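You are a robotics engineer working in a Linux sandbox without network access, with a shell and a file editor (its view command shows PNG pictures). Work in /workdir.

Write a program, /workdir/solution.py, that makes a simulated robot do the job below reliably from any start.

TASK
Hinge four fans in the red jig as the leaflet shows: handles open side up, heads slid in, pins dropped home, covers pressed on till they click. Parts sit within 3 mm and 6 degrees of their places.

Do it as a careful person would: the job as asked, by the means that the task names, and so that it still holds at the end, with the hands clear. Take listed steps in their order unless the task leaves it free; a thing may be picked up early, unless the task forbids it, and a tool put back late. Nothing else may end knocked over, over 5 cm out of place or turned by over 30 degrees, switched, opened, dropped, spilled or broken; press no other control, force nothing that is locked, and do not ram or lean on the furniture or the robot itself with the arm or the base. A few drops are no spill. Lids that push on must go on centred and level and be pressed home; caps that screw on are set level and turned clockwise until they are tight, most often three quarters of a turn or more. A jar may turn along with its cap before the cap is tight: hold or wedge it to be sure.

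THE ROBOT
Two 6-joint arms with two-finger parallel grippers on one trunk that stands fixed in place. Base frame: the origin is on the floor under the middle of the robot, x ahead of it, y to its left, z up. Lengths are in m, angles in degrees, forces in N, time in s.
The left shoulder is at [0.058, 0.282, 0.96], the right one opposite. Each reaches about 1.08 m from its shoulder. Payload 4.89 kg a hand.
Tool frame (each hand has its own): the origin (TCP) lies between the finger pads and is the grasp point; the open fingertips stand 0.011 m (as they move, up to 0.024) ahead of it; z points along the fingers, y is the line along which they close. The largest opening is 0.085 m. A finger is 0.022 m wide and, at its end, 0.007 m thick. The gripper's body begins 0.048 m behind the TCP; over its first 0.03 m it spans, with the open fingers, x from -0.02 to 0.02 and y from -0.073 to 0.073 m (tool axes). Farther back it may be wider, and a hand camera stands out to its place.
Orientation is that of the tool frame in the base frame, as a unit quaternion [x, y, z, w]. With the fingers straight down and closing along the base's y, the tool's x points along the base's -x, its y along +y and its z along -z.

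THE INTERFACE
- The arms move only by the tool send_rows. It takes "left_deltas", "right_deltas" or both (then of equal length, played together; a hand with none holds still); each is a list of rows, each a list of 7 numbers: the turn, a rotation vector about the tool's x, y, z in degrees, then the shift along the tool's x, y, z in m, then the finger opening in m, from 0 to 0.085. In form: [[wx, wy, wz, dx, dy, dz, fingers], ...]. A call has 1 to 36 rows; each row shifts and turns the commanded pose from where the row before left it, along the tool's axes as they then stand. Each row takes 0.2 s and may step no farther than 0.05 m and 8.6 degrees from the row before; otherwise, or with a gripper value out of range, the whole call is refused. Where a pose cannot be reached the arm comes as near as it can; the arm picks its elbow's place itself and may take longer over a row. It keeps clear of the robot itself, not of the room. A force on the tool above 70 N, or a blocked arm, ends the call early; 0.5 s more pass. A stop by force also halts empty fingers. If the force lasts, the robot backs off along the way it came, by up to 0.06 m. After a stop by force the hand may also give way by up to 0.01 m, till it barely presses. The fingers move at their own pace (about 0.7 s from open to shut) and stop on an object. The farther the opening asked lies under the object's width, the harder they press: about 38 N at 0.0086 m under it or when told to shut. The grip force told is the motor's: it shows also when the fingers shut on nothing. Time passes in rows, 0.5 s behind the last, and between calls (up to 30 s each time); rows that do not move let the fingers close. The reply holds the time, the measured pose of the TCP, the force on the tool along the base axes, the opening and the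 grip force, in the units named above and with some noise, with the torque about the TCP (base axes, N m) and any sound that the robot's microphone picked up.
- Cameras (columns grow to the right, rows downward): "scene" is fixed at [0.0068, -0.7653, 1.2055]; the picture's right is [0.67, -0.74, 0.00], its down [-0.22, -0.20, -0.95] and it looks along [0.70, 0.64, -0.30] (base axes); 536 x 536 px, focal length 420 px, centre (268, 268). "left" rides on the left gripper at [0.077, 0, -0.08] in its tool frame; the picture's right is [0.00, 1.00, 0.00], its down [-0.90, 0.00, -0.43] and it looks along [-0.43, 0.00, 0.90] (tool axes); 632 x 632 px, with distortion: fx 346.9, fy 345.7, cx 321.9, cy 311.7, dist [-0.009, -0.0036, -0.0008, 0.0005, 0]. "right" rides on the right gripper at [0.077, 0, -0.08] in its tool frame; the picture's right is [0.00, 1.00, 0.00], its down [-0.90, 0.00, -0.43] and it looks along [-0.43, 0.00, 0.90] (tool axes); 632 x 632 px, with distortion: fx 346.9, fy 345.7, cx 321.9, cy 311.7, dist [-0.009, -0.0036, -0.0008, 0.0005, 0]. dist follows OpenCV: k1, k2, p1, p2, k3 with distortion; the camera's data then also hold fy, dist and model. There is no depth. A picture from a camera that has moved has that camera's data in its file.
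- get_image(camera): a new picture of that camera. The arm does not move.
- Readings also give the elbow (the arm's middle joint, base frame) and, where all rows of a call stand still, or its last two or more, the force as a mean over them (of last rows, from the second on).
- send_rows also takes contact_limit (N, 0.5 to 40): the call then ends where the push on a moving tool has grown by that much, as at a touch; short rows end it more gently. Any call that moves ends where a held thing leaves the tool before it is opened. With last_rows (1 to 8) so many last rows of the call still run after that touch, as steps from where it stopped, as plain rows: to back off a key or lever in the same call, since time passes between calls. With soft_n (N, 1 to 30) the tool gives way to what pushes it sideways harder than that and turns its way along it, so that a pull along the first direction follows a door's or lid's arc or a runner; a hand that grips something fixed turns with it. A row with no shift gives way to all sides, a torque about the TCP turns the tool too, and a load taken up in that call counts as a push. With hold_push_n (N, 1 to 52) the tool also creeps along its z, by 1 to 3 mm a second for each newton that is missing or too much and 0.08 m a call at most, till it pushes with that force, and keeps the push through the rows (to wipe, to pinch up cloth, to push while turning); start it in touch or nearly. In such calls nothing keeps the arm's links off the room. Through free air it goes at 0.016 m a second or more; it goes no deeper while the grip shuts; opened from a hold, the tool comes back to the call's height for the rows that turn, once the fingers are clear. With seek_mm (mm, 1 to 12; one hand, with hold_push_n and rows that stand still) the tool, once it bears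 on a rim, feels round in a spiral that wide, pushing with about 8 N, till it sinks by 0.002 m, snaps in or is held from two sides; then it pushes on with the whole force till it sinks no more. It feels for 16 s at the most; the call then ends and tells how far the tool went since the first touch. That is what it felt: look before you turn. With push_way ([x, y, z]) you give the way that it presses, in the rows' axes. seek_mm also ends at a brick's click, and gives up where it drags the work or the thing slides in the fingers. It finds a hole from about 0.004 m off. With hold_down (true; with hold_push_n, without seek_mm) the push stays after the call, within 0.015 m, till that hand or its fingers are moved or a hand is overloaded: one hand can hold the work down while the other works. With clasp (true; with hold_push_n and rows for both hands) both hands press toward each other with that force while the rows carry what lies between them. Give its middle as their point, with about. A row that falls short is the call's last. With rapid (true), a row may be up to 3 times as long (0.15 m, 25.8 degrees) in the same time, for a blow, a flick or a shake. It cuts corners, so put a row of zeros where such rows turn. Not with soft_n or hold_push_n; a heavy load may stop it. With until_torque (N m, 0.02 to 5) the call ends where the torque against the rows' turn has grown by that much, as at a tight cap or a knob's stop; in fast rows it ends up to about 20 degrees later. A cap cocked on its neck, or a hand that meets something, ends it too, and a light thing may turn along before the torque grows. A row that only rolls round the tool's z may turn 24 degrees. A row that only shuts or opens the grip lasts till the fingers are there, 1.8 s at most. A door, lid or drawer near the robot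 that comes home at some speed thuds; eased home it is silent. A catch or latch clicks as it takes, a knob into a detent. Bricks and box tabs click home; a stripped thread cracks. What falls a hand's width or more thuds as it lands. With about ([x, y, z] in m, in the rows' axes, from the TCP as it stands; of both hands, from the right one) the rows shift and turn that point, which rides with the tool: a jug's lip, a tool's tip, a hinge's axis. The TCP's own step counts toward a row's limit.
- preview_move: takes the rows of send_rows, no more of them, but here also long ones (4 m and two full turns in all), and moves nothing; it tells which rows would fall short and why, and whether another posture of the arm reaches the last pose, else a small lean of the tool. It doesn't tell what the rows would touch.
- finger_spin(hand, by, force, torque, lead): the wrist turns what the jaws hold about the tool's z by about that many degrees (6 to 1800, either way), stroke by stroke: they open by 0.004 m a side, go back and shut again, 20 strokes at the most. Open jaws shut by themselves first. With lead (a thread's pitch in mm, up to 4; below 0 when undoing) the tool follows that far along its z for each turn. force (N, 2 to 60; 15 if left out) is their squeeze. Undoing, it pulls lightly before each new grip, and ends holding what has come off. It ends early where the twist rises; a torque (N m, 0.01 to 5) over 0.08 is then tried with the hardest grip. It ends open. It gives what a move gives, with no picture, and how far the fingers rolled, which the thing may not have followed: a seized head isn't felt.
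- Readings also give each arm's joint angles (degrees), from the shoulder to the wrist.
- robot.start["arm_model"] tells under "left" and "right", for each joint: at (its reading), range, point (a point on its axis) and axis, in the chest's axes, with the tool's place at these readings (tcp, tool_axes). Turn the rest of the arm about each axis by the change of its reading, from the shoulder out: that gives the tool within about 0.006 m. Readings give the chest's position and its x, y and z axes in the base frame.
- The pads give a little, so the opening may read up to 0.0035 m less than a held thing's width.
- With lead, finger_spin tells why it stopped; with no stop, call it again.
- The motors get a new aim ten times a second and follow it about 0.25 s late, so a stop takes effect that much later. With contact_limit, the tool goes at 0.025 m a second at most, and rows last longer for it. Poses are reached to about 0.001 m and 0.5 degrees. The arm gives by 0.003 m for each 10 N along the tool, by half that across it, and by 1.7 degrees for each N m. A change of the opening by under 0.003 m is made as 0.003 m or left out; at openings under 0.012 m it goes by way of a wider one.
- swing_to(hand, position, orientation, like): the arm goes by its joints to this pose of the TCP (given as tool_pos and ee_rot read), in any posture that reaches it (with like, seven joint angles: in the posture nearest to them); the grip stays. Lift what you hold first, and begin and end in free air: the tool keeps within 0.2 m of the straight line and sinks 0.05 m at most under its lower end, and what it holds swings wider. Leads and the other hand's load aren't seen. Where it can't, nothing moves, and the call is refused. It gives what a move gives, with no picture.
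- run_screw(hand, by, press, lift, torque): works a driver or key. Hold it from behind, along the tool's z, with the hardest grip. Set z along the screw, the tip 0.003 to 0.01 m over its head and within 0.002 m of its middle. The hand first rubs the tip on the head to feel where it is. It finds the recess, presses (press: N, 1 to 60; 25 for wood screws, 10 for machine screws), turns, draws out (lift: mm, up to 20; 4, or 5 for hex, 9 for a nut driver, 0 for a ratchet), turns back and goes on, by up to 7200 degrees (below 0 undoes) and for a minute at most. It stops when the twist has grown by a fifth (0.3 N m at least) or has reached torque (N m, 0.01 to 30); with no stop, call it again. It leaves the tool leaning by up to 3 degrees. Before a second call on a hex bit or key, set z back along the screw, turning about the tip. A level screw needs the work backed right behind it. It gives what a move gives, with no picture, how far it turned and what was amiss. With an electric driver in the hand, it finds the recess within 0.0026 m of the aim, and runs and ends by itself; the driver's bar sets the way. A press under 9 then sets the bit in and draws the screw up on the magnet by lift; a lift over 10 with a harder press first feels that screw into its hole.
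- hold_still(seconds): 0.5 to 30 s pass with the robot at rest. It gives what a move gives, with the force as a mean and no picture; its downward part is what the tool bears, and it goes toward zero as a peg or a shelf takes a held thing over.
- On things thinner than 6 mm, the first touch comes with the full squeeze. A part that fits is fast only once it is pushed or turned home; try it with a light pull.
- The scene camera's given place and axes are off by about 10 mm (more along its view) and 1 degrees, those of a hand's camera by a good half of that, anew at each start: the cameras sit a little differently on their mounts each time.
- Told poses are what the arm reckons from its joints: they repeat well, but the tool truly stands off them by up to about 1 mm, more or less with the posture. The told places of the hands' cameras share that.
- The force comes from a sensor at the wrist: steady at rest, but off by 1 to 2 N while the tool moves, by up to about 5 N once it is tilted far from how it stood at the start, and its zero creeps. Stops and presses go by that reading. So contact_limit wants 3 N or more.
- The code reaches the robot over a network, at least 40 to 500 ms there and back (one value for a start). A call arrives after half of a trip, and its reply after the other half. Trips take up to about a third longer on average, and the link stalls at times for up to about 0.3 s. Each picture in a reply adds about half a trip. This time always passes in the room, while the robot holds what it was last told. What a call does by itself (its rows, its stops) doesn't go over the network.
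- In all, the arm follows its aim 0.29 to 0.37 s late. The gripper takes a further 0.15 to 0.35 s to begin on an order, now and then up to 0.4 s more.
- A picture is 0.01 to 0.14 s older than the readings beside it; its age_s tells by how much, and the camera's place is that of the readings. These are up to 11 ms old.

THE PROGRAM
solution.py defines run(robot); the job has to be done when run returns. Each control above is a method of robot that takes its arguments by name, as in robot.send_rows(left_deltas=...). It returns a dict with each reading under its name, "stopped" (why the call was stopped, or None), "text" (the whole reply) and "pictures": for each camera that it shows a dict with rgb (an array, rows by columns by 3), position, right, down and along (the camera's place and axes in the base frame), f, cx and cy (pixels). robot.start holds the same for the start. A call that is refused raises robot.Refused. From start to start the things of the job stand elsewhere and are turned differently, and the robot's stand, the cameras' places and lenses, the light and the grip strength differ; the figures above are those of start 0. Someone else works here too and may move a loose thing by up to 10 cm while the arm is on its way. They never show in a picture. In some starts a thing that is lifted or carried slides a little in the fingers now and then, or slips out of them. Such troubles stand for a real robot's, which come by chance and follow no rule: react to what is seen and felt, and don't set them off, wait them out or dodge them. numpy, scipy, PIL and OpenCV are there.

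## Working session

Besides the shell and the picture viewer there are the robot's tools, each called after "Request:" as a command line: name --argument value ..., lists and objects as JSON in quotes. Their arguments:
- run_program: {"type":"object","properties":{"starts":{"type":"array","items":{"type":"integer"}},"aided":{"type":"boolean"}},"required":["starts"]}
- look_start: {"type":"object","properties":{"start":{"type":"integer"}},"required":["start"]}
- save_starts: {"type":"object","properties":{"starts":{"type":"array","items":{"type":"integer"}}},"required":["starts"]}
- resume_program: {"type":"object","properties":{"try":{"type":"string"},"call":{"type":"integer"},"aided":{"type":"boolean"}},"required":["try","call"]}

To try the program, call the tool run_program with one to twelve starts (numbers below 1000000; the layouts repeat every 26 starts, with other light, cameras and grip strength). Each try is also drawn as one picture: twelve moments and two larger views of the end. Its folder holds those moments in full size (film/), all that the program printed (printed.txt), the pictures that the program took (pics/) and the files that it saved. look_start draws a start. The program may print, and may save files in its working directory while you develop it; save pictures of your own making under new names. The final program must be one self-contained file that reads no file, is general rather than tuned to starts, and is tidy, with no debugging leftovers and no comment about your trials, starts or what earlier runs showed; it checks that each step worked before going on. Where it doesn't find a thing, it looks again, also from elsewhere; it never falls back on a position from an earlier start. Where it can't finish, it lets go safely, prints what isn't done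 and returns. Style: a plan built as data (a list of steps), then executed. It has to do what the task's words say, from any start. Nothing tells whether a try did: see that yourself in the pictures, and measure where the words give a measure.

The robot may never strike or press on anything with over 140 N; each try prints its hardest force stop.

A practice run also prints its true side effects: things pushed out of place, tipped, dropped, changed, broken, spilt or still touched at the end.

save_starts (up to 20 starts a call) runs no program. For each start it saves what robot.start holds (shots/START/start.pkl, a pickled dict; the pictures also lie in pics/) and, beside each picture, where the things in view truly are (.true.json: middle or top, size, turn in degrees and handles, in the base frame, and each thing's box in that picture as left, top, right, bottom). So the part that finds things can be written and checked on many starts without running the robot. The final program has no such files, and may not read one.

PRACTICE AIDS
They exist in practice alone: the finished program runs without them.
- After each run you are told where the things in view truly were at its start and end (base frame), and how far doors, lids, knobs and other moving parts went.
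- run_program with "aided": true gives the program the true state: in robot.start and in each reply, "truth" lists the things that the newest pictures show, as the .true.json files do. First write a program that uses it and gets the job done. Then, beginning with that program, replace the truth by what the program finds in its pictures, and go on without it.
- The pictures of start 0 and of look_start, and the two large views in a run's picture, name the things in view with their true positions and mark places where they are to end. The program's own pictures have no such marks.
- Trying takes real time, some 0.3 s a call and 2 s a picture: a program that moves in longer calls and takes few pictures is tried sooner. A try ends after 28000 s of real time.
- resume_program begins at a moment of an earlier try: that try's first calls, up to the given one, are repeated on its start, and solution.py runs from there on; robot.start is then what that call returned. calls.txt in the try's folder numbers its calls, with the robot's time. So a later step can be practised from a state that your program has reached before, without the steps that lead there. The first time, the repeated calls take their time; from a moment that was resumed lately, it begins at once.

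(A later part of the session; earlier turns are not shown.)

```bash
cd /workdir; ls; wc -l src/*; cat build.sh; cat runs/011_start0/out.txt; cat runs/011_start0/calls.txt | cut -c1-200; ls runs/011_start0/pics
```

```text
__pycache__
build.sh
dev
pics
runs
shots
solution.py
src
start0
  106 src/a_geometry.py
  160 src/b_shapes.py
  192 src/c_vision.py
  156 src/d_arm.py
   11 src/dev_common.py
   42 src/dev_phys.py
   29 src/dev_survey.py
  107 src/e_find.py
  803 total
#!/bin/bash
# build.sh [dev files...]: the program's parts, then any development hooks
cd /workdir; cat src/[a-z]_*.py > solution.py; cp solution.py dev/lib.py
for f in "$@"; do cat src/dev_$f.py >> solution.py; done
python3 -m py_compile solution.py && wc -l solution.py
[914.93 117.39 760.14   0.02  -0.06  -0.44] 1.0
at pos [905.  117.8 804.2] aim-pos [-0.12 -0.34  0.23] F [0.5 0.4 0.6] w 40.0 stop None ["right joints allow a turn about the tool's z of: [150.0, -200.0]"]
shut pos [905.1 117.9 804.3] aim-pos [-0.22 -0.44  0.13] F [-0.1  0.1  0.8] w 21.2 stop None ["right joints allow a turn about the tool's z of: [150.0, -200.0]"]
hover pos [ 799.7 -215.4  837.3] aim-pos [-0.35 -0.09 -1.  ] F [0.2 0.7 0. ] w 21.2 stop None ["right joints allow a turn about the tool's z of: [170.0, -180.0]"]
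held [-0.15 -0.3   0.26 -0.82 -0.03 -0.11] 0.9175257731958762
jig [ 0.31  0.2   0.35  0.01 -0.04 -0.  ] 0.9351351351351351 185
over pos [ 799.8 -215.2  834. ] aim-pos [-0.01 -0.45 -0.62] F [ 0.4  0.9 -0.4] w 21.2 stop None ["right joints allow a turn about the tool's z of: [170.0, -180.0]"]
down pos [ 799.9 -215.7  823.2] aim-pos [0. 0. 0.] F [ 0.5  0.6 -0.1] w 20.8 stop stopped in row 4 (right hand): the force on the tool changed by as much as was asked; the commanded pose now lies on the row's line, as far along as the tool got ["right joints allow a turn about the tool's z of: [170.0, -180.0]", "stopped in row 4 (right hand): the force on the tool changed by as much as was asked; the commanded pose now lies on the row's line, as far along as the tool got"]
left [-1.71  0.   -3.42 -0.01 -0.06 -0.13]
rest pos [ 799.7 -215.7  823.2] aim-pos [0.2 0.  0. ] F [ 0.7  0.6 -0.4] w 20.8 stop None ["right joints allow a turn about the tool's z of: [170.0, -180.0]"]
open pos [ 799.7 -215.7  823.3] aim-pos [ 0.2  0.  -0.1] F [0.8 0.8 0.4] w 36.0 stop None ["right joints allow a turn about the tool's z of: [170.0, -180.0]"]
up pos [ 800.1 -215.9  873.1] aim-pos [-0.2  0.2  0.1] F [0.1 1.  0.1] w 36.0 stop None ["right joints allow a turn about the tool's z of: [170.0, -180.0]"]
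seated [ 0.09 -0.65 -0.29  0.04 -0.02 -0.04] 0.9411764705882353
[ 793.02 -413.42  792.25    0.03   -0.19   -2.8 ] 0.9479166666666666
at pos [ 793.  -413.1  802.6] aim-pos [-0.02 -0.33 -0.35] F [0.2 0.6 0.6] w 72.0 stop None ["right joints allow a turn about the tool's z of: [180.0, -160.0]"]
shut pos [ 792.6 -413.6  802.2] aim-pos [0.38 0.17 0.05] F [0.2 0.1 0.2] w 55.2 stop None ["right joints allow a turn about the tool's z of: [180.0, -160.0]"]
hover pos [ 922.7 -221.3  818.3] aim-pos [-0.5   0.53  0.16] F [ 0.4  0.  -0.3] w 55.2 stop None ["right joints allow a turn about the tool's z of: [170.0, -180.0]"]
held [ 0.34 -0.03  0.19  0.21 -0.04  0.23] 0.5853658536585366
handle [ 0.21  0.09 -0.08 -0.01 -0.    0.04] 0.9444444444444444
down pos [ 922.7 -220.7  804.2] aim-pos [-0.63  0.17 -1.  ] F [0.7 0.  2.7] w 55.2 stop None ["right joints allow a turn about the tool's z of: [170.0, -180.0]"]
left [ 0.62 -0.14  0.    0.17  0.04  0.29]
level pos [ 922.6 -220.6  804.2] aim-pos [-0.53  0.07  0.5 ] F [0.  0.4 0.6] w 55.2 stop None ["right joints allow a turn about the tool's z of: [170.0, -180.0]"]
left [0.39 0.37 0.18 0.2  0.15 0.27]
slid pos [ 896.7 -220.4  804.6] aim-pos [-1.63 -0.11  0.07] F [ 5.7  0.3 -1.1] w 55.2 stop None ["right joints allow a turn about the tool's z of: [170.0, -180.0]"]
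left [-1.36  0.14  0.43  0.17 -0.08  0.29]
back pos [ 898.2 -220.6  804.6] aim-pos [-0.13  0.09 -0.13] F [ 0.7  0.3 -0.6] w 55.2 stop None ["right joints allow a turn about the tool's z of: [170.0, -180.0]"]
left [ 0.1  -0.06  0.43  0.17  0.15  0.29]
open pos [ 898.2 -220.6  804.7] aim-pos [-0.13  0.09 -0.23] F [ 0.4  0.4 -0.2] w 68.0 stop None ["right joints allow a turn about the tool's z of: [170.0, -180.0]"]
handle [-0.97  0.08 -0.11 -0.01  0.02  0.03] 0.9833333333333333 head [ 0.21  0.12 -0.17  0.05 -0.05 -0.53] 0.9491525423728814
1 2.6 s send_rows
2 7.8 s send_rows
3 8.1 s get_image
4 9.9 s send_rows
5 11.7 s send_rows
6 13.2 s send_rows
7 17.2 s send_rows
8 18.9 s send_rows
9 19.1 s get_image
10 20.6 s send_rows
11 22.4 s send_rows
12 23.7 s send_rows
13 25.5 s send_rows
14 27.4 s send_rows
15 27.6 s get_image
16 30.6 s send_rows
17 30.9 s get_image
18 32.8 s send_rows
19 34.9 s send_rows
20 36.5 s send_rows
21 39.8 s send_rows
22 41.6 s send_rows
23 41.9 s get_image
24 43.7 s send_rows
25 45.1 s send_rows
26 45.4 s get_image
27 47.7 s send_rows
28 48.0 s get_image
29 49.5 s send_rows
30 51.4 s send_rows
31 53.5 s send_rows
32 53.7 s get_image
000_left.json
000_left.png
000_right.json
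000_right.png
000_scene.json
000_scene.png
004_right.json
004_right.png
012_right.json
012_right.png
019_right.json
019_right.png
022_right.json
022_right.png
030_right.json
030_right.png
033_right.json
033_right.png
036_right.json
036_right.png
041_right.json
041_right.png
```

```bash
cd /workdir; cat src/a_geometry.py src/b_shapes.py
```

```text
"""Hinge four fans in the red jig: handles in, heads slid on, pins dropped, covers pressed on.

Lengths are in millimetres and angles in degrees; a pose is a 4 x 4 matrix in the base frame.
"""
from collections import namedtuple
from itertools import product

import cv2
import numpy as np
from scipy.optimize import least_squares
from scipy.spatial.transform import Rotation


class Trouble(Exception):
    """A step did not work."""


# ---------------------------------------------------------------------------- geometry

X, Y, Z = np.eye(3)
NONE = np.zeros(3)
DOWN = np.diag([-1.0, 1.0, -1.0, 1.0])


def frame(position=NONE, rotvec=NONE):
    """The pose with this position and rotation vector."""
    pose = np.eye(4)
    pose[:3, :3] = cv2.Rodrigues(np.radians(np.array(rotvec, float)))[0]
    pose[:3, 3] = position
    return pose


def shift(x=0.0, y=0.0, z=0.0):
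    return frame((x, y, z))


def turn(axis, angle):
    return frame(NONE, axis * angle)


def inverse(pose):
    return np.linalg.inv(pose)


def apply(pose, points):
    """Points carried by a pose, or by each of a stack of poses."""
    moved = np.asarray(points, float) @ np.swapaxes(pose[..., :3, :3], -1, -2)
    return moved + (pose[:, None, :3, 3] if pose.ndim == 3 else pose[:3, 3])


def twist(pose):
    """Position and rotation vector of a pose, as six numbers."""
    return np.r_[pose[:3, 3], Rotation.from_matrix(pose[:3, :3]).as_rotvec(degrees=True)]


def apart(a, b):
    """Distance and angle between two poses."""
    step = twist(inverse(a) @ b)
    return np.linalg.norm(step[:3]), np.linalg.norm(step[3:])


def unit(vectors):
    return vectors / np.maximum(np.linalg.norm(vectors, axis=-1, keepdims=True), 1e-9)


def wrap(angle):
    return (angle + 180.0) % 360.0 - 180.0


def heading(pose):
    return np.degrees(np.arctan2(pose[1, 0], pose[0, 0]))


def pointing(yaw=0.0, tilt=0.0):
    """Tool axes with the fingers down, turned by yaw and tilted to point away from the camera's side."""
    return turn(Z, yaw) @ turn(Y, -tilt) @ DOWN


class Box:
    """A box between two corners, given in the frame of a pose."""

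    def __init__(self, low, high, pose=np.eye(4)):
        self.low, self.high = np.minimum(low, high).astype(float), np.maximum(low, high).astype(float)
        self.pose, self.back = pose, inverse(pose)

    def moved(self, pose, margin=0.0):
        return Box(self.low - margin, self.high + margin, pose @ self.pose)

    def corners(self):
        return apply(self.pose, list(product(*zip(self.low, self.high))))

    def distance(self, points):
        """Distance of points from the box, below zero inside."""
        local = apply(self.back, points)
        out = np.maximum(self.low - local, local - self.high)
        return np.linalg.norm(np.maximum(out, 0), axis=-1) + np.minimum(out.max(-1), 0)

    def hides(self, eye, points):
        """Which of the points lie behind the box, seen from the eye."""
        local = apply(self.back, points)
        ray = apply(self.back, eye) - local + 1e-9
        a, b = (self.low - local) / ray, (self.high - local) / ray
        enter, leave = np.minimum(a, b).max(-1), np.maximum(a, b).min(-1)
        return (leave > np.maximum(enter, 0.005)) & (enter < 1)


# ---------------------------------------------------------------------------- the things' shapes

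FRONT, BACK, GRAZING, ALWAYS = (0.18, 2), (-2, -0.03), (-0.05, 0.05), (-2, 2)


class Shape:
    """What a camera sees of a thing: points on its edges, in the thing's own frame.

    Each point has the edge's direction (none on a curved face, where the edge is the
    skyline) and the way to the brighter side (none if unknown). It shows while the cosine
    between its face's normal and the way to the camera lies within its limits.
    """

    def __init__(self, layer, solids, screens=()):
        self.layer, self.solids, self.screens = layer, list(solids), list(screens)
        self.table = np.zeros((0, 14))

    def add(self, points, along, bright, face=NONE, limits=ALWAYS):
        columns = [np.broadcast_to(c, (len(points), 3)) for c in (points, along, bright, face)]
        self.table = np.vstack([self.table, np.hstack(columns + [np.tile(limits, (len(points), 1))])])

    def line(self, a, b, count, *looks):
        a, b = np.array(a, float), np.array(b, float)
        self.add(a + np.outer((np.arange(count) + 0.5) / count, b - a), unit(b - a), *looks)

    def seen_from(self, eye):
        """Points, their edges' directions and bright sides that show from the eye."""
        points, along, bright, face, limits = np.split(self.table, [3, 6, 9, 12], axis=1)
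        ray = unit(eye - points)
        cosine = (ray * face).sum(1)
        shown = (cosine > limits[:, 0]) & (cosine < limits[:, 1])
        along = np.where(along.any(1, keepdims=True), along, np.cross(face, ray))
        points, along, bright = points[shown], along[shown], bright[shown]
        free = np.ones(len(points), bool)
        for box in self.screens:
            free &= ~box.hides(eye, points)
        return points[free], along[free], bright[free]


def arc(centre, radius, count, start=0.0, end=360.0, u=X, v=Y):
    """Points, directions and outward normals along an arc in the plane of u and v."""
    angle = np.radians(start + (end - start) * (np.arange(count) + 0.5) / count)[:, None]
    out = np.cos(angle) * u + np.sin(angle) * v
    return np.array(centre) + radius * out, np.cos(angle) * v - np.sin(angle) * u, out


def stadium(half_length, radius, z, count=16):
    """The same round a bar with half-round ends."""
    straight = half_length - radius
    pieces = [arc((straight, 0, z), radius, 10, -90, 90), arc((-straight, 0, z), radius, 10, 90, 270)]
    for side in (1, -1):
        points = np.outer(np.linspace(-straight, straight, count), X) + (0, side * radius, z)
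        pieces.append((points, np.tile(X, (count, 1)), np.tile(side * Y, (count, 1))))
    return [np.vstack(piece) for piece in zip(*pieces)]


LANES = (135.0, 45.0, -45.0, -135.0)     # pocket centres along the jig's y
PLATE = Box((-65.6, -184.5, 0), (143.4, 184.5, 6))
POCKET_FLOOR, WALL_TOP = 15.0, 28.0
HANDLE_TOP, HINGE_X = 39.3, 46.0         # the handle's top face and its pin hole
LUG_HOLE = np.array([-42.5, 4.6, 8.0])   # from the middle of the head's drum
DRUM = 28.0
PIN_LENGTH = 32.0


def jig_shape():
    """Origin on the bench under the middle of the pockets, x towards the rails."""
    walls = []
    for y in LANES:
        walls += [Box((-64, y + s * 11, 0), (57, y + s * 20, WALL_TOP)) for s in (1, -1)]
        walls += [Box((-64, y - 20, 0), (-57, y + 20, WALL_TOP)), Box((57, y - 20, 0), (61, y + 20, 22)),
                  Box((63, y + 23.5, 0), (142, y + 29.5, 16)), Box((63, y - 32.5, 0), (142, y - 38.5, 16))]
    jig = Shape('red', [PLATE] + walls, [wall.moved(np.eye(4), -0.6) for wall in walls])
    (near, right, _), (far, left, top) = PLATE.low, PLATE.high
    jig.line((near, right, top), (near, left, top), 30, X, -X, BACK)
    jig.line((far, right, top), (far, left, top), 30, -X, X, BACK)
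    for s in (1, -1):
        jig.line((near, s * left, top), (far, s * left, top), 20, -s * Y, s * Y, BACK)
    for y in LANES:
        for s in (1, -1):
            for offset, z, *looks in ((20, WALL_TOP, Z, s * Y, FRONT), (20, WALL_TOP, -s * Y, s * Y, BACK),
                                      (20, top, s * Y, s * Y, FRONT), (11, 26.5, Z, -s * Y, FRONT)):
                jig.line((-57, y + s * offset, z), (57, y + s * offset, z), 10, *looks)
            jig.line((57, y + s * 13, WALL_TOP), (57, y + s * 20, WALL_TOP), 2, -X)
            inner, outer = y - 4.5 + s * 28, y - 4.5 + s * 34
            for offset, z, *looks in ((outer, 16, Z, s * Y, FRONT), (outer, top, s * Y, s * Y, FRONT),
                                      (inner, 14.5, Z, -s * Y, FRONT), (inner, top, -s * Y, -s * Y, FRONT)):
                jig.line((63, offset, z), (142, offset, z), 6, *looks)
        for x, half, z, *looks in ((-64.1, 20, WALL_TOP, X), (-64.1, 20, top, -X, -X, FRONT),
                                   (-57, 10, 26.5, Z, X, FRONT), (61, 20, 22, -X), (61, 20, top, X, X, FRONT)):
            jig.line((x, y - half, z), (x, y + half, z), 6, *looks)
    return jig


def handle_shape():
    """Origin under its middle, x towards the fork, z to the open side."""
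    handle = Shape('grey', [Box((-56.5, -10.5, 0), (56.5, 10.5, HANDLE_TOP))])
    points, along, out = stadium(56.4, 10.5, HANDLE_TOP)
    handle.add(points, along, -out, out, BACK)
    handle.add(points, along, Z, out, FRONT)
    points, along, out = stadium(56.4, 10.5, 0.5, 10)
    handle.add(points, along, Z, out, FRONT)
    handle.add(*arc((HINGE_X, 0, HANDLE_TOP), 3.9, 16), Z, FRONT)
    for s in (1, -1):
        handle.line((-50.9, s * 4.3, HANDLE_TOP), (15, s * 4.3, HANDLE_TOP), 12, s * Y, Z, FRONT)
    handle.line((-50.9, -3, HANDLE_TOP), (-50.9, 3, HANDLE_TOP), 4, -X, Z, FRONT)
    handle.line((15, -3, HANDLE_TOP), (15, 3, HANDLE_TOP), 4, X, Z, FRONT)
    return handle


def head_shape():
    """Origin in the middle of the drum, which lies along y; the lug points along -x."""
    x, y, z = LUG_HOLE
    head = Shape('grey', [Box((-DRUM, -27.5, -DRUM), (DRUM, 27.5, DRUM)), Box((-50.2, y - 7.6, -z), (-20, y + 7.6, z))],
                 [Box((-19, -27, -19), (19, 27, 19), turn(Y, angle)) for angle in (0, 30, 60)]
                 + [Box((-47, y - 8, -z), (-20, y + 8, z - 0.5))])
    for along_drum in np.linspace(-16, 16, 9):
        points, _, out = arc((0, along_drum, 0), DRUM + 0.2, 72, u=X, v=Z)
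        head.add(points, NONE, -out, out, GRAZING)
    points, along, out = arc((0, 20.1, 0), DRUM + 0.2, 36, u=X, v=Z)
    head.add(points, along, -Y, out, (0.3, 2))
    for s, radius, end in ((1, 26.4, 27.6), (-1, 24.9, -26.9)):
        points, along, out = arc((0, end, 0), radius, 36, u=X, v=Z)
        head.add(points, along, -s * Y, s * Y, BACK)
    head.add(*arc(LUG_HOLE, 2.5, 14), Z, FRONT)
    sides = [(np.outer(np.linspace(x, -31, 5), X) + (0, y + s * 7.6, z), np.tile(X, (5, 1)), np.tile(s * Y, (5, 1)))
             for s in (1, -1)]
    for points, along, out in sides + [arc(LUG_HOLE, 7.6, 14, 90, 270)]:
        head.add(points, along, -out, out, BACK)
        head.add(points, along, Z, out, FRONT)
        head.add(points - 2 * z * Z, along, Z, out, FRONT)
    return head


def cover_shape():
    """Origin in the middle of its top face."""
    cover = Shape('grey', [Box((-56.5, -10.5, -3), (56.5, 10.5, 0))])
    points, along, out = stadium(55.9, 10.2, 0.0)
    cover.add(points, along, -out, out, BACK)
    points, along, out = stadium(55.9, 10.2, -2.4)
    cover.add(points, along, Z, out, (0.05, 2))
    return cover


def pin_shape():
    """Origin in the middle of its head's top, the shank along -z."""
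    pin = Shape('grey', [Box((-3.5, -3.5, -PIN_LENGTH), (3.5, 3.5, 0))], [Box((-2.6, -2.6, -2), (2.6, 2.6, -0.1))])
    points, along, out = arc((0, 0, -0.3), 3.3, 20)
    pin.add(points, along, -out, Z, FRONT)
    for z in np.linspace(-6, 1.5 - PIN_LENGTH, 16):
        points, _, out = arc((0, 0, z), 2.0, 63)
        pin.add(points, NONE, NONE, out, GRAZING)
    points, along, out = arc((0, 0, 0.3 - PIN_LENGTH), 1.8, 16)
    pin.add(points, along, NONE, out, (0.25, 2))
    return pin


JIG, HANDLE, HEAD, PIN, COVER = jig_shape(), handle_shape(), head_shape(), pin_shape(), cover_shape()
```

```bash
cd /workdir; cat src/c_vision.py src/d_arm.py
```

```text
# ---------------------------------------------------------------------------- pictures

def fingertip(gap):
    """How far the fingertips stand ahead of the TCP at this opening."""
    return np.sqrt(57.5 ** 2 - (gap / 2 - 5.5) ** 2) - 33.0


def finger_boxes(gap):
    """Boxes round the palm, the fingers and their links, in the tool frame."""
    inner, tip = gap / 2, fingertip(gap)
    link = shift(0, 13, -77.5) @ turn(X, -np.degrees(np.arcsin((inner - 5.5) / 57.5)))
    finger = [Box((-12, inner, tip - 38), (12, inner + 13, tip + 0.5)),
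              Box((-15, inner - 1, tip - 62), (15, inner + 33, tip - 33)),
              Box((-20, -7, 0), (20, 7, 64), link),
              Box((-13, inner + 19, -95), (13, max(inner + 33, 64), tip - 44))]
    return finger + [box.moved(turn(Z, 180)) for box in finger] + [Box((-38, -38, -130), (38, 38, -63))]


class View:
    """One picture of a hand's camera."""

    def __init__(self, picture, arm):
        axes = np.column_stack([picture['right'], picture['down'], picture['along']])
        self.told = frame(1000 * np.array(picture['position']), Rotation.from_matrix(axes).as_rotvec(degrees=True))
        if arm.mount is None:
            arm.mount = inverse(arm.pose) @ self.told
        self.arm, self.tool, self.rgb = arm, self.told @ inverse(arm.mount), np.asarray(picture['rgb'])
        self.fingers = [box.moved(self.tool, 0.5) for box in finger_boxes(arm.width)]
        self.focal = np.array([picture['f'], picture.get('fy', picture['f'])])
        self.centre = np.array([picture['cx'], picture['cy']])
        self.lens = np.array(picture.get('dist', np.zeros(5)), float)
        self.layers = {}

    @property
    def pose(self):
        return self.told @ self.arm.mount_error

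    def project(self, points):
        pose = self.pose
        local = (points - pose[:3, 3]) @ pose[:3, :3]
        depth = np.maximum(local[..., 2], 1e-3)
        x, y = np.clip(local[..., 0] / depth, -2, 2), np.clip(local[..., 1] / depth, -2, 2)
        k1, k2, p1, p2, k3 = self.lens
        r2 = x * x + y * y
        gain = 1 + r2 * (k1 + r2 * (k2 + r2 * k3))
        bent = np.stack([x * gain + 2 * p1 * x * y + p2 * (r2 + 2 * x * x),
                         y * gain + 2 * p2 * x * y + p1 * (r2 + 2 * y * y)], -1)
        return bent * self.focal + self.centre

    def shows(self, points, screens=()):
        """Which of the points lie in the picture, with neither the fingers nor a screen before them."""
        pixels, eye = self.project(points), self.pose[:3, 3]
        shown = ((pixels > 6) & (pixels < np.array(self.rgb.shape[1::-1]) - 7)).all(-1)
        for box in self.fingers + list(screens):
            shown &= ~box.hides(eye, points)
        return shown

    def layer(self, name):
        """One number for each pixel."""
        if name not in self.layers:
            red, green, blue = cv2.split(self.rgb.astype(np.float32))
            if name == 'red':
                layer = red
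            elif name == 'grey':
                layer = (red + green + blue) / 3
            elif name == 'redness':
                layer = np.clip((red - np.maximum(green, blue)) / (red + 25) * 5 - 0.6, 0, 1)
            else:
                layer = np.full_like(red, 1.0)
                for box in self.fingers:
                    outline = self.project(box.corners()).astype(np.int32)
                    cv2.fillConvexPoly(layer, cv2.convexHull(outline), 0.0)
            self.layers[name] = layer
        return self.layers[name]

    def sample(self, name, pixels):
        pixels = pixels.astype(np.float32)
        return cv2.remap(self.layer(name), pixels[..., 0], pixels[..., 1], cv2.INTER_LINEAR)

    def edges(self, shape, pose, screens=()):
        """The shape's edge points that show, with their pixels, normals in the picture and bright sides."""
        points, along, bright = shape.seen_from(apply(inverse(pose), self.pose[:3, 3]))
        points, along, bright = apply(pose, points), along @ pose[:3, :3].T, bright @ pose[:3, :3].T
        shown = self.shows(points, screens)
        points, along, bright = points[shown], along[shown], bright[shown]
        pixels = self.project(points)
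        normals = unit(self.project(points + 0.1 * along) - pixels) @ np.array([[0.0, 1.0], [-1.0, 0.0]])
        sides = np.sign(((self.project(points + 0.1 * bright) - pixels) * normals).sum(1))
        return points, pixels, normals, sides

    def nearest_edges(self, name, pixels, normals, sides, reach):
        """Offset and contrast of the best brightness step along each normal."""
        steps = np.arange(-reach - 1, reach + 1.01, 0.5)
        line = pixels[:, None] + steps[:, None] * normals[:, None]
        across = (normals[:, ::-1] * (1, -1))[:, None]
        spots = [(line + k * across).astype(np.float32) for k in (-1, 0, 1)]
        profile = sum(cv2.remap(self.layer(name), s[..., 0], s[..., 1], cv2.INTER_CUBIC) for s in spots) / 3
        slope = profile[:, 2:] - profile[:, :-2]
        slope = np.where(sides[:, None] == 0, np.abs(slope), slope * sides[:, None])
        before, at, after = slope[:, :-2], slope[:, 1:-1], slope[:, 2:]
        worth = np.where((at >= before) & (at > after), np.sqrt(np.maximum(at, 0)), 0)
        worth = worth * np.exp(-0.5 * (steps[2:-2] / reach) ** 2)
        best = np.arange(len(pixels)), worth.argmax(1)
        bend = np.minimum(before[best] - 2 * at[best] + after[best], -1e-6)
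        offsets = steps[2:-2][best[1]] + np.clip(0.25 * (before[best] - after[best]) / bend, -0.5, 0.5)
        return offsets, np.where(worth[best] > 0, at[best], 0)


Fit = namedtuple('Fit', 'pose score count')
LEAST_CONTRAST = 4.0


def fit(shape, pose, views, slack, reaches=(4, 3, 2, 1.5, 1.5), screens=()):
    """Move the shape until its edges lie on those in the pictures.

    slack tells how far it may be off, along and about its own axes. The score is the share
    of its edge points that then have an edge under them.
    """
    start, stiffness = pose, 1 / np.maximum(slack, 1e-3) ** 2
    score = count = 0
    for reach in reaches:
        slopes, offsets, found = [np.zeros((0, 6))], [np.zeros(0)], [np.zeros(0, bool)]
        for view in views:
            points, pixels, normals, sides = view.edges(shape, pose, screens)
            if not len(points):
                continue
            offset, contrast = view.nearest_edges(shape.layer, pixels, normals, sides, reach)
            pull = np.stack([((view.project(points + 0.1 * axis) - pixels) * normals).sum(1) * 10
                             for axis in pose[:3, :3].T], 1)
            slopes.append(np.hstack([pull, np.radians(np.cross(apply(inverse(pose), points), pull))]))
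            offsets.append(offset)
            found.append(contrast > LEAST_CONTRAST)
        slopes, offsets, found = np.vstack(slopes), np.concatenate(offsets), np.concatenate(found)
        drift, step = twist(inverse(start) @ pose), np.zeros(6)
        for width in (1.0, 0.5, 0.25, 0.2, 0.2):
            weights = found / (1 + ((offsets - slopes @ step) / (width * reach)) ** 2)
            step = np.linalg.solve(slopes.T @ (slopes * weights[:, None]) + np.diag(stiffness),
                                   slopes.T @ (weights * offsets) - stiffness * drift)
        pose = pose @ frame(step[:3], step[3:])
        count = len(offsets)
        score = (found & (np.abs(offsets - slopes @ step) < 0.7)).sum() / max(count, 20)
    return Fit(pose, score, count)


def grid(*axes):
    """Small moves: all combinations of the given values along and about x, y and z."""
    values = np.array(list(product(*axes)), float)
    moves = np.tile(np.eye(4), (len(values), 1, 1))
    moves[:, :3, :3] = Rotation.from_rotvec(values[:, 3:], degrees=True).as_matrix()
    moves[:, :3, 3] = values[:, :3]
    return moves


def span(reach, step):
    return np.arange(-reach, reach + 1e-6, step)


def hunt(shape, pose, views, moves, blur=2.0, screens=()):
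    """The pose after that one of the moves which lays the shape best on the pictures' edges."""
    total = np.zeros(len(moves))
    for view in views:
        points, _, normals, sides = view.edges(shape, pose, screens)
        if not len(points):
            continue
        few = slice(None, None, 1 + len(points) // 250)
        soft = cv2.GaussianBlur(view.layer(shape.layer), (0, 0), blur)
        pixels = view.project(apply(pose @ moves, apply(inverse(pose), points[few]))).astype(np.float32)
        slope = sum(cv2.remap(cv2.Sobel(soft, -1, 1 - k, k, scale=blur / 8), pixels[..., 0], pixels[..., 1],
                              cv2.INTER_LINEAR) * normals[few, k] for k in (0, 1))
        total += np.tanh(np.where(sides[few] == 0, np.abs(slope), slope * sides[few]) / 12).sum(1)
    return pose @ moves[total.argmax()]


class Sheet:
    """A level sheet of square cells, onto which pictures are laid."""

    def __init__(self, middle, half_x, half_y, cell):
        self.cell = cell
        x, y = np.meshgrid(span(half_x, cell), span(half_y, cell))
        self.points = np.stack([x, y, 0 * x], -1) + middle

    def laid(self, view, name):
        """The layer seen from straight above, and where the picture has it."""
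        pixels = view.project(self.points)
        return view.sample(name, pixels), view.sample('free', pixels) > 0.99


def rotated(pattern, angle):
    middle = (np.array(pattern.shape[::-1]) - 1) / 2
    return cv2.warpAffine(pattern, cv2.getRotationMatrix2D(tuple(middle), -angle, 1), pattern.shape[::-1])


# ---------------------------------------------------------------------------- the arms

UPPER_ARM, FOREARM, SIDEWAYS, WRIST, HAND = 425.0, 392.0, 134.0, 100.0, 242.0
FULL_STRETCH = 809.0      # shoulder to wrist, short of a straight elbow
OPEN = 85.0


def hand_balls(gap):
    """Balls (x, y, z, radius) that fill the gripper, its camera and its flange, in the tool frame."""
    inner, tip = gap / 2, fingertip(gap)
    finger = [(x, inner + 3.5, tip - 3.2, 3.6) for x in (-7.8, -2.6, 2.6, 7.8)]
    finger += [(x, inner + 6, tip - back, 6) for x in (-6, 0, 6) for back in (12, 19, 26, 33)]
    finger += [(x, inner + out, tip - back, 9) for x in (-5, 5) for out, back in ((9, 42), (17, 46), (24, 51))]
    finger += [(x, inner + 7, tip - 45, 7) for x in (-13, 13)]
    finger += [(0, 0.5 * inner + 36, tip - 64, 14), (0, 55, -78, 17), (0, 20, -72, 22)]
    body = [(0, 0, z, 40) for z in range(-95, -245, -25)]
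    body += [(x, y, z, 15) for x, z in ((81, -88), (86, -99), (65, -108), (48, -115)) for y in (-4, 4)]
    body += [(-42, y, z, 18) for y in (-6, 6) for z in (-92, -104)]
    return np.array(finger + [(x, -y, z, r) for x, y, z, r in finger] + body, float)


class Arm:
    """One arm: where it can go, how it gets there, and what it last felt."""

    def __init__(self, robot, name):
        self.robot, self.name, self.side = robot, name, 1 if name == 'left' else -1
        self.base = 1000 * np.add(robot.start['chest position'], robot.start['arm_model'][name]['point'][0])
        self.read(robot.start)
        self.aim, self.gap = self.pose, min(self.width, OPEN)
        self.mount, self.mount_error = None, np.eye(4)
        self.home = shift(self.base[0] + 420, self.base[1], self.base[2] + 170) @ pointing()
        self.jig = None

    def read(self, reply):
        own = {key[len(self.name) + 1:]: value for key, value in reply.items() if key.startswith(self.name)}
        self.pose = frame(1000 * np.array(own['tool_pos']), Rotation.from_quat(own['ee_rot']).as_rotvec(degrees=True))
        self.width, self.force = 1000 * own['grip_width'], np.array(own['ft_force'])
        self.stopped, self.text = reply['stopped'], reply['text']

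    def joints(self, poses):
        """For a stack of tool poses: the reach to spare (below zero: none), and balls that fill the links."""
        z = poses[:, :3, 2]
        centre = poses[:, :3, 3] - HAND * z - self.base
        radius = np.sqrt(np.maximum(centre[:, 0] ** 2 + centre[:, 1] ** 2 - SIDEWAYS ** 2, 1.0))
        azimuth = np.arctan2(centre[:, 1], centre[:, 0]) + self.side * np.arctan2(SIDEWAYS, radius)
        left = np.stack([-np.sin(azimuth), np.cos(azimuth), 0 * azimuth], 1)
        link = unit(np.cross(z, left))
        inner = centre - WRIST * link
        outer = inner + self.side * SIDEWAYS * left
        stretch = np.linalg.norm(outer, axis=1, keepdims=True)
        share = np.minimum((stretch ** 2 + UPPER_ARM ** 2 - FOREARM ** 2) / (2 * stretch), UPPER_ARM)
        elbow = unit(outer) * share + np.cross(unit(outer), left) * np.sqrt(UPPER_ARM ** 2 - share ** 2)
        roll = np.degrees(np.arccos(np.clip(-(poses[:, :3, 0] * link).sum(1), -1, 1)))
        spare = np.min([FULL_STRETCH - stretch[:, 0], stretch[:, 0] - 250, 20 * (171 - roll)], 0)
        links = ((elbow, outer, 12, 42), (outer + self.side * 15 * left, inner, 5, 44), (inner, centre, 4, 44))
        balls = [np.c_[self.base + a + k * (b - a), np.full(len(poses), size)]
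                 for a, b, count, size in links for k in np.linspace(0, 1, count)]
        return spare, np.stack(balls, 1)

    def spare_reach(self, *poses):
        return self.joints(np.array(poses))[0].min()

    def clearance(self, poses, gap, obstacles):
        """For each pose, the least distance of arm and hand from the obstacles."""
        poses, hand = np.array(poses), hand_balls(gap)
        links = self.joints(poses)[1]
        points = np.concatenate([apply(poses, hand[:, :3]), links[..., :3]], 1)
        sizes = np.r_[hand[:, 3], links[0, :, 3]]
        least = np.full(points.shape[:2], 99.0)
        for box in obstacles:
            corners = box.corners()
            near = ((points > corners.min(0) - 70) & (points < corners.max(0) + 70)).all(-1)
            if near.any():
                least[near] = np.minimum(least[near], box.distance(points[near]))
        return (least - sizes).min(1)

    def between(self, a, b, step=40.0):
        """Poses on the straight way from a to b, with the hand rolling the way round that its joint allows."""
        ends = []
        for pose in (a, b):
            lean = unit(np.cross(-Z, pose[:3, 2])) * np.degrees(np.arccos(np.clip(-pose[2, 2], -1, 1)))
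            out = pose[:3, 3] - HAND * pose[:3, 2] - self.base
            ahead = np.degrees(np.arctan2(out[1], out[0]) + self.side * SIDEWAYS / np.hypot(*out[:2]))
            ends.append(np.r_[pose[:3, 3], lean, ahead + wrap(heading(frame(NONE, -lean) @ pose @ DOWN) - ahead)])
        change = ends[1] - ends[0]
        count = int(max(np.linalg.norm(change[:3]) / step, np.linalg.norm(change[3:]) / 7.5)) + 1
        states = [ends[0] + change * (k + 1) / count for k in range(count)]
        return [frame(state[:3], state[3:6]) @ pointing(state[6]) for state in states]

    def drawn_in(self, pose, least=0.0):
        """The pose moved towards the arm's base: by least, and on until it is within reach."""
        inward = unit((self.base - pose[:3, 3]) * (1, 1, 0))
        poses = np.tile(pose, (40, 1, 1))
        poses[:, :3, 3] += np.outer(least + 8.0 * np.arange(40), inward)
        return poses[np.argmax(self.joints(poses)[0] > 0)]

    def route(self, start, goal, gap, obstacles):
        """A free way from start to goal, or None."""
        needed = min(12.0, self.clearance([start, goal], gap, obstacles).min() - 0.5)
        low = min(start[2, 3], goal[2, 3])
        for rise, inward in ((0, 0), (50, 0), (110, 0), (50, 90), (110, 90), (190, 0), (190, 120), (280, 0), (280, 200)):
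            lifted = [self.drawn_in(shift(z=max(low + rise - end[2, 3], 0)) @ end, inward) for end in (start, goal)]
            stations = [start] + lifted * bool(rise) + [goal]
            legs = [pose for a, b in zip(stations, stations[1:]) if max(apart(a, b)) > 0.01
                    for pose in self.between(a, b, 25.0)]
            way = [self.drawn_in(pose) for pose in legs[:-1]] + [goal]
            if self.spare_reach(*way) > 0 and self.clearance(way, gap, obstacles).min() > needed:
                return way
        return None

    def play(self, poses, rest=0, **options):
        """Send the tool through the poses; False if the move was stopped on the way."""
        rows, aim = [], self.aim
        for pose in poses:
            distance, angle = apart(aim, pose)
            for part in [pose] if distance < 48 and angle < 8.4 else self.between(aim, pose):
                step = twist(inverse(aim) @ part)
                rows.append([*map(float, step[3:]), *map(float, step[:3] / 1000), self.gap / 1000])
                aim = part
        rows += [[0.0] * 6 + [self.gap / 1000]] * rest
        for first in range(0, len(rows), 36):
            self.read(self.robot.send_rows(**{self.name + '_deltas': rows[first:first + 36]}, **options))
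            if self.stopped:
                self.aim = self.pose
                return False
        self.aim = aim
        return True

    def slide(self, goal, step=20.0, rest=0, **options):
        return self.play(self.between(self.aim, goal, step), rest, **options)

    def set_fingers(self, gap):
        self.gap = float(np.clip(gap, 0, OPEN))
        return self.play([], rest=3)

    def travel(self, goal, obstacles, rest=2):
        """Go to the goal through free air."""
        way = self.route(self.aim, goal, self.gap, obstacles)
        if way is None:
            raise Trouble(f'the {self.name} arm finds no free way')
        if not self.play(way, rest) or apart(self.pose, goal)[0] > 5:
            self.aim = self.pose
            raise Trouble(f'the {self.name} arm was held up: {self.stopped}')

    def look(self):
        view = View(self.robot.get_image(camera=self.name)['pictures'][self.name], self)
        self.pose = view.tool
        return view

    def viewpoint(self, target, distance, yaw=0.0, tilt=0.0):
        """The tool pose from which the camera looks at the target."""
        turned = pointing(yaw, tilt)
        camera = turned @ self.mount
        return shift(*(target - distance * camera[:3, 2] - camera[:3, 3])) @ turned
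```

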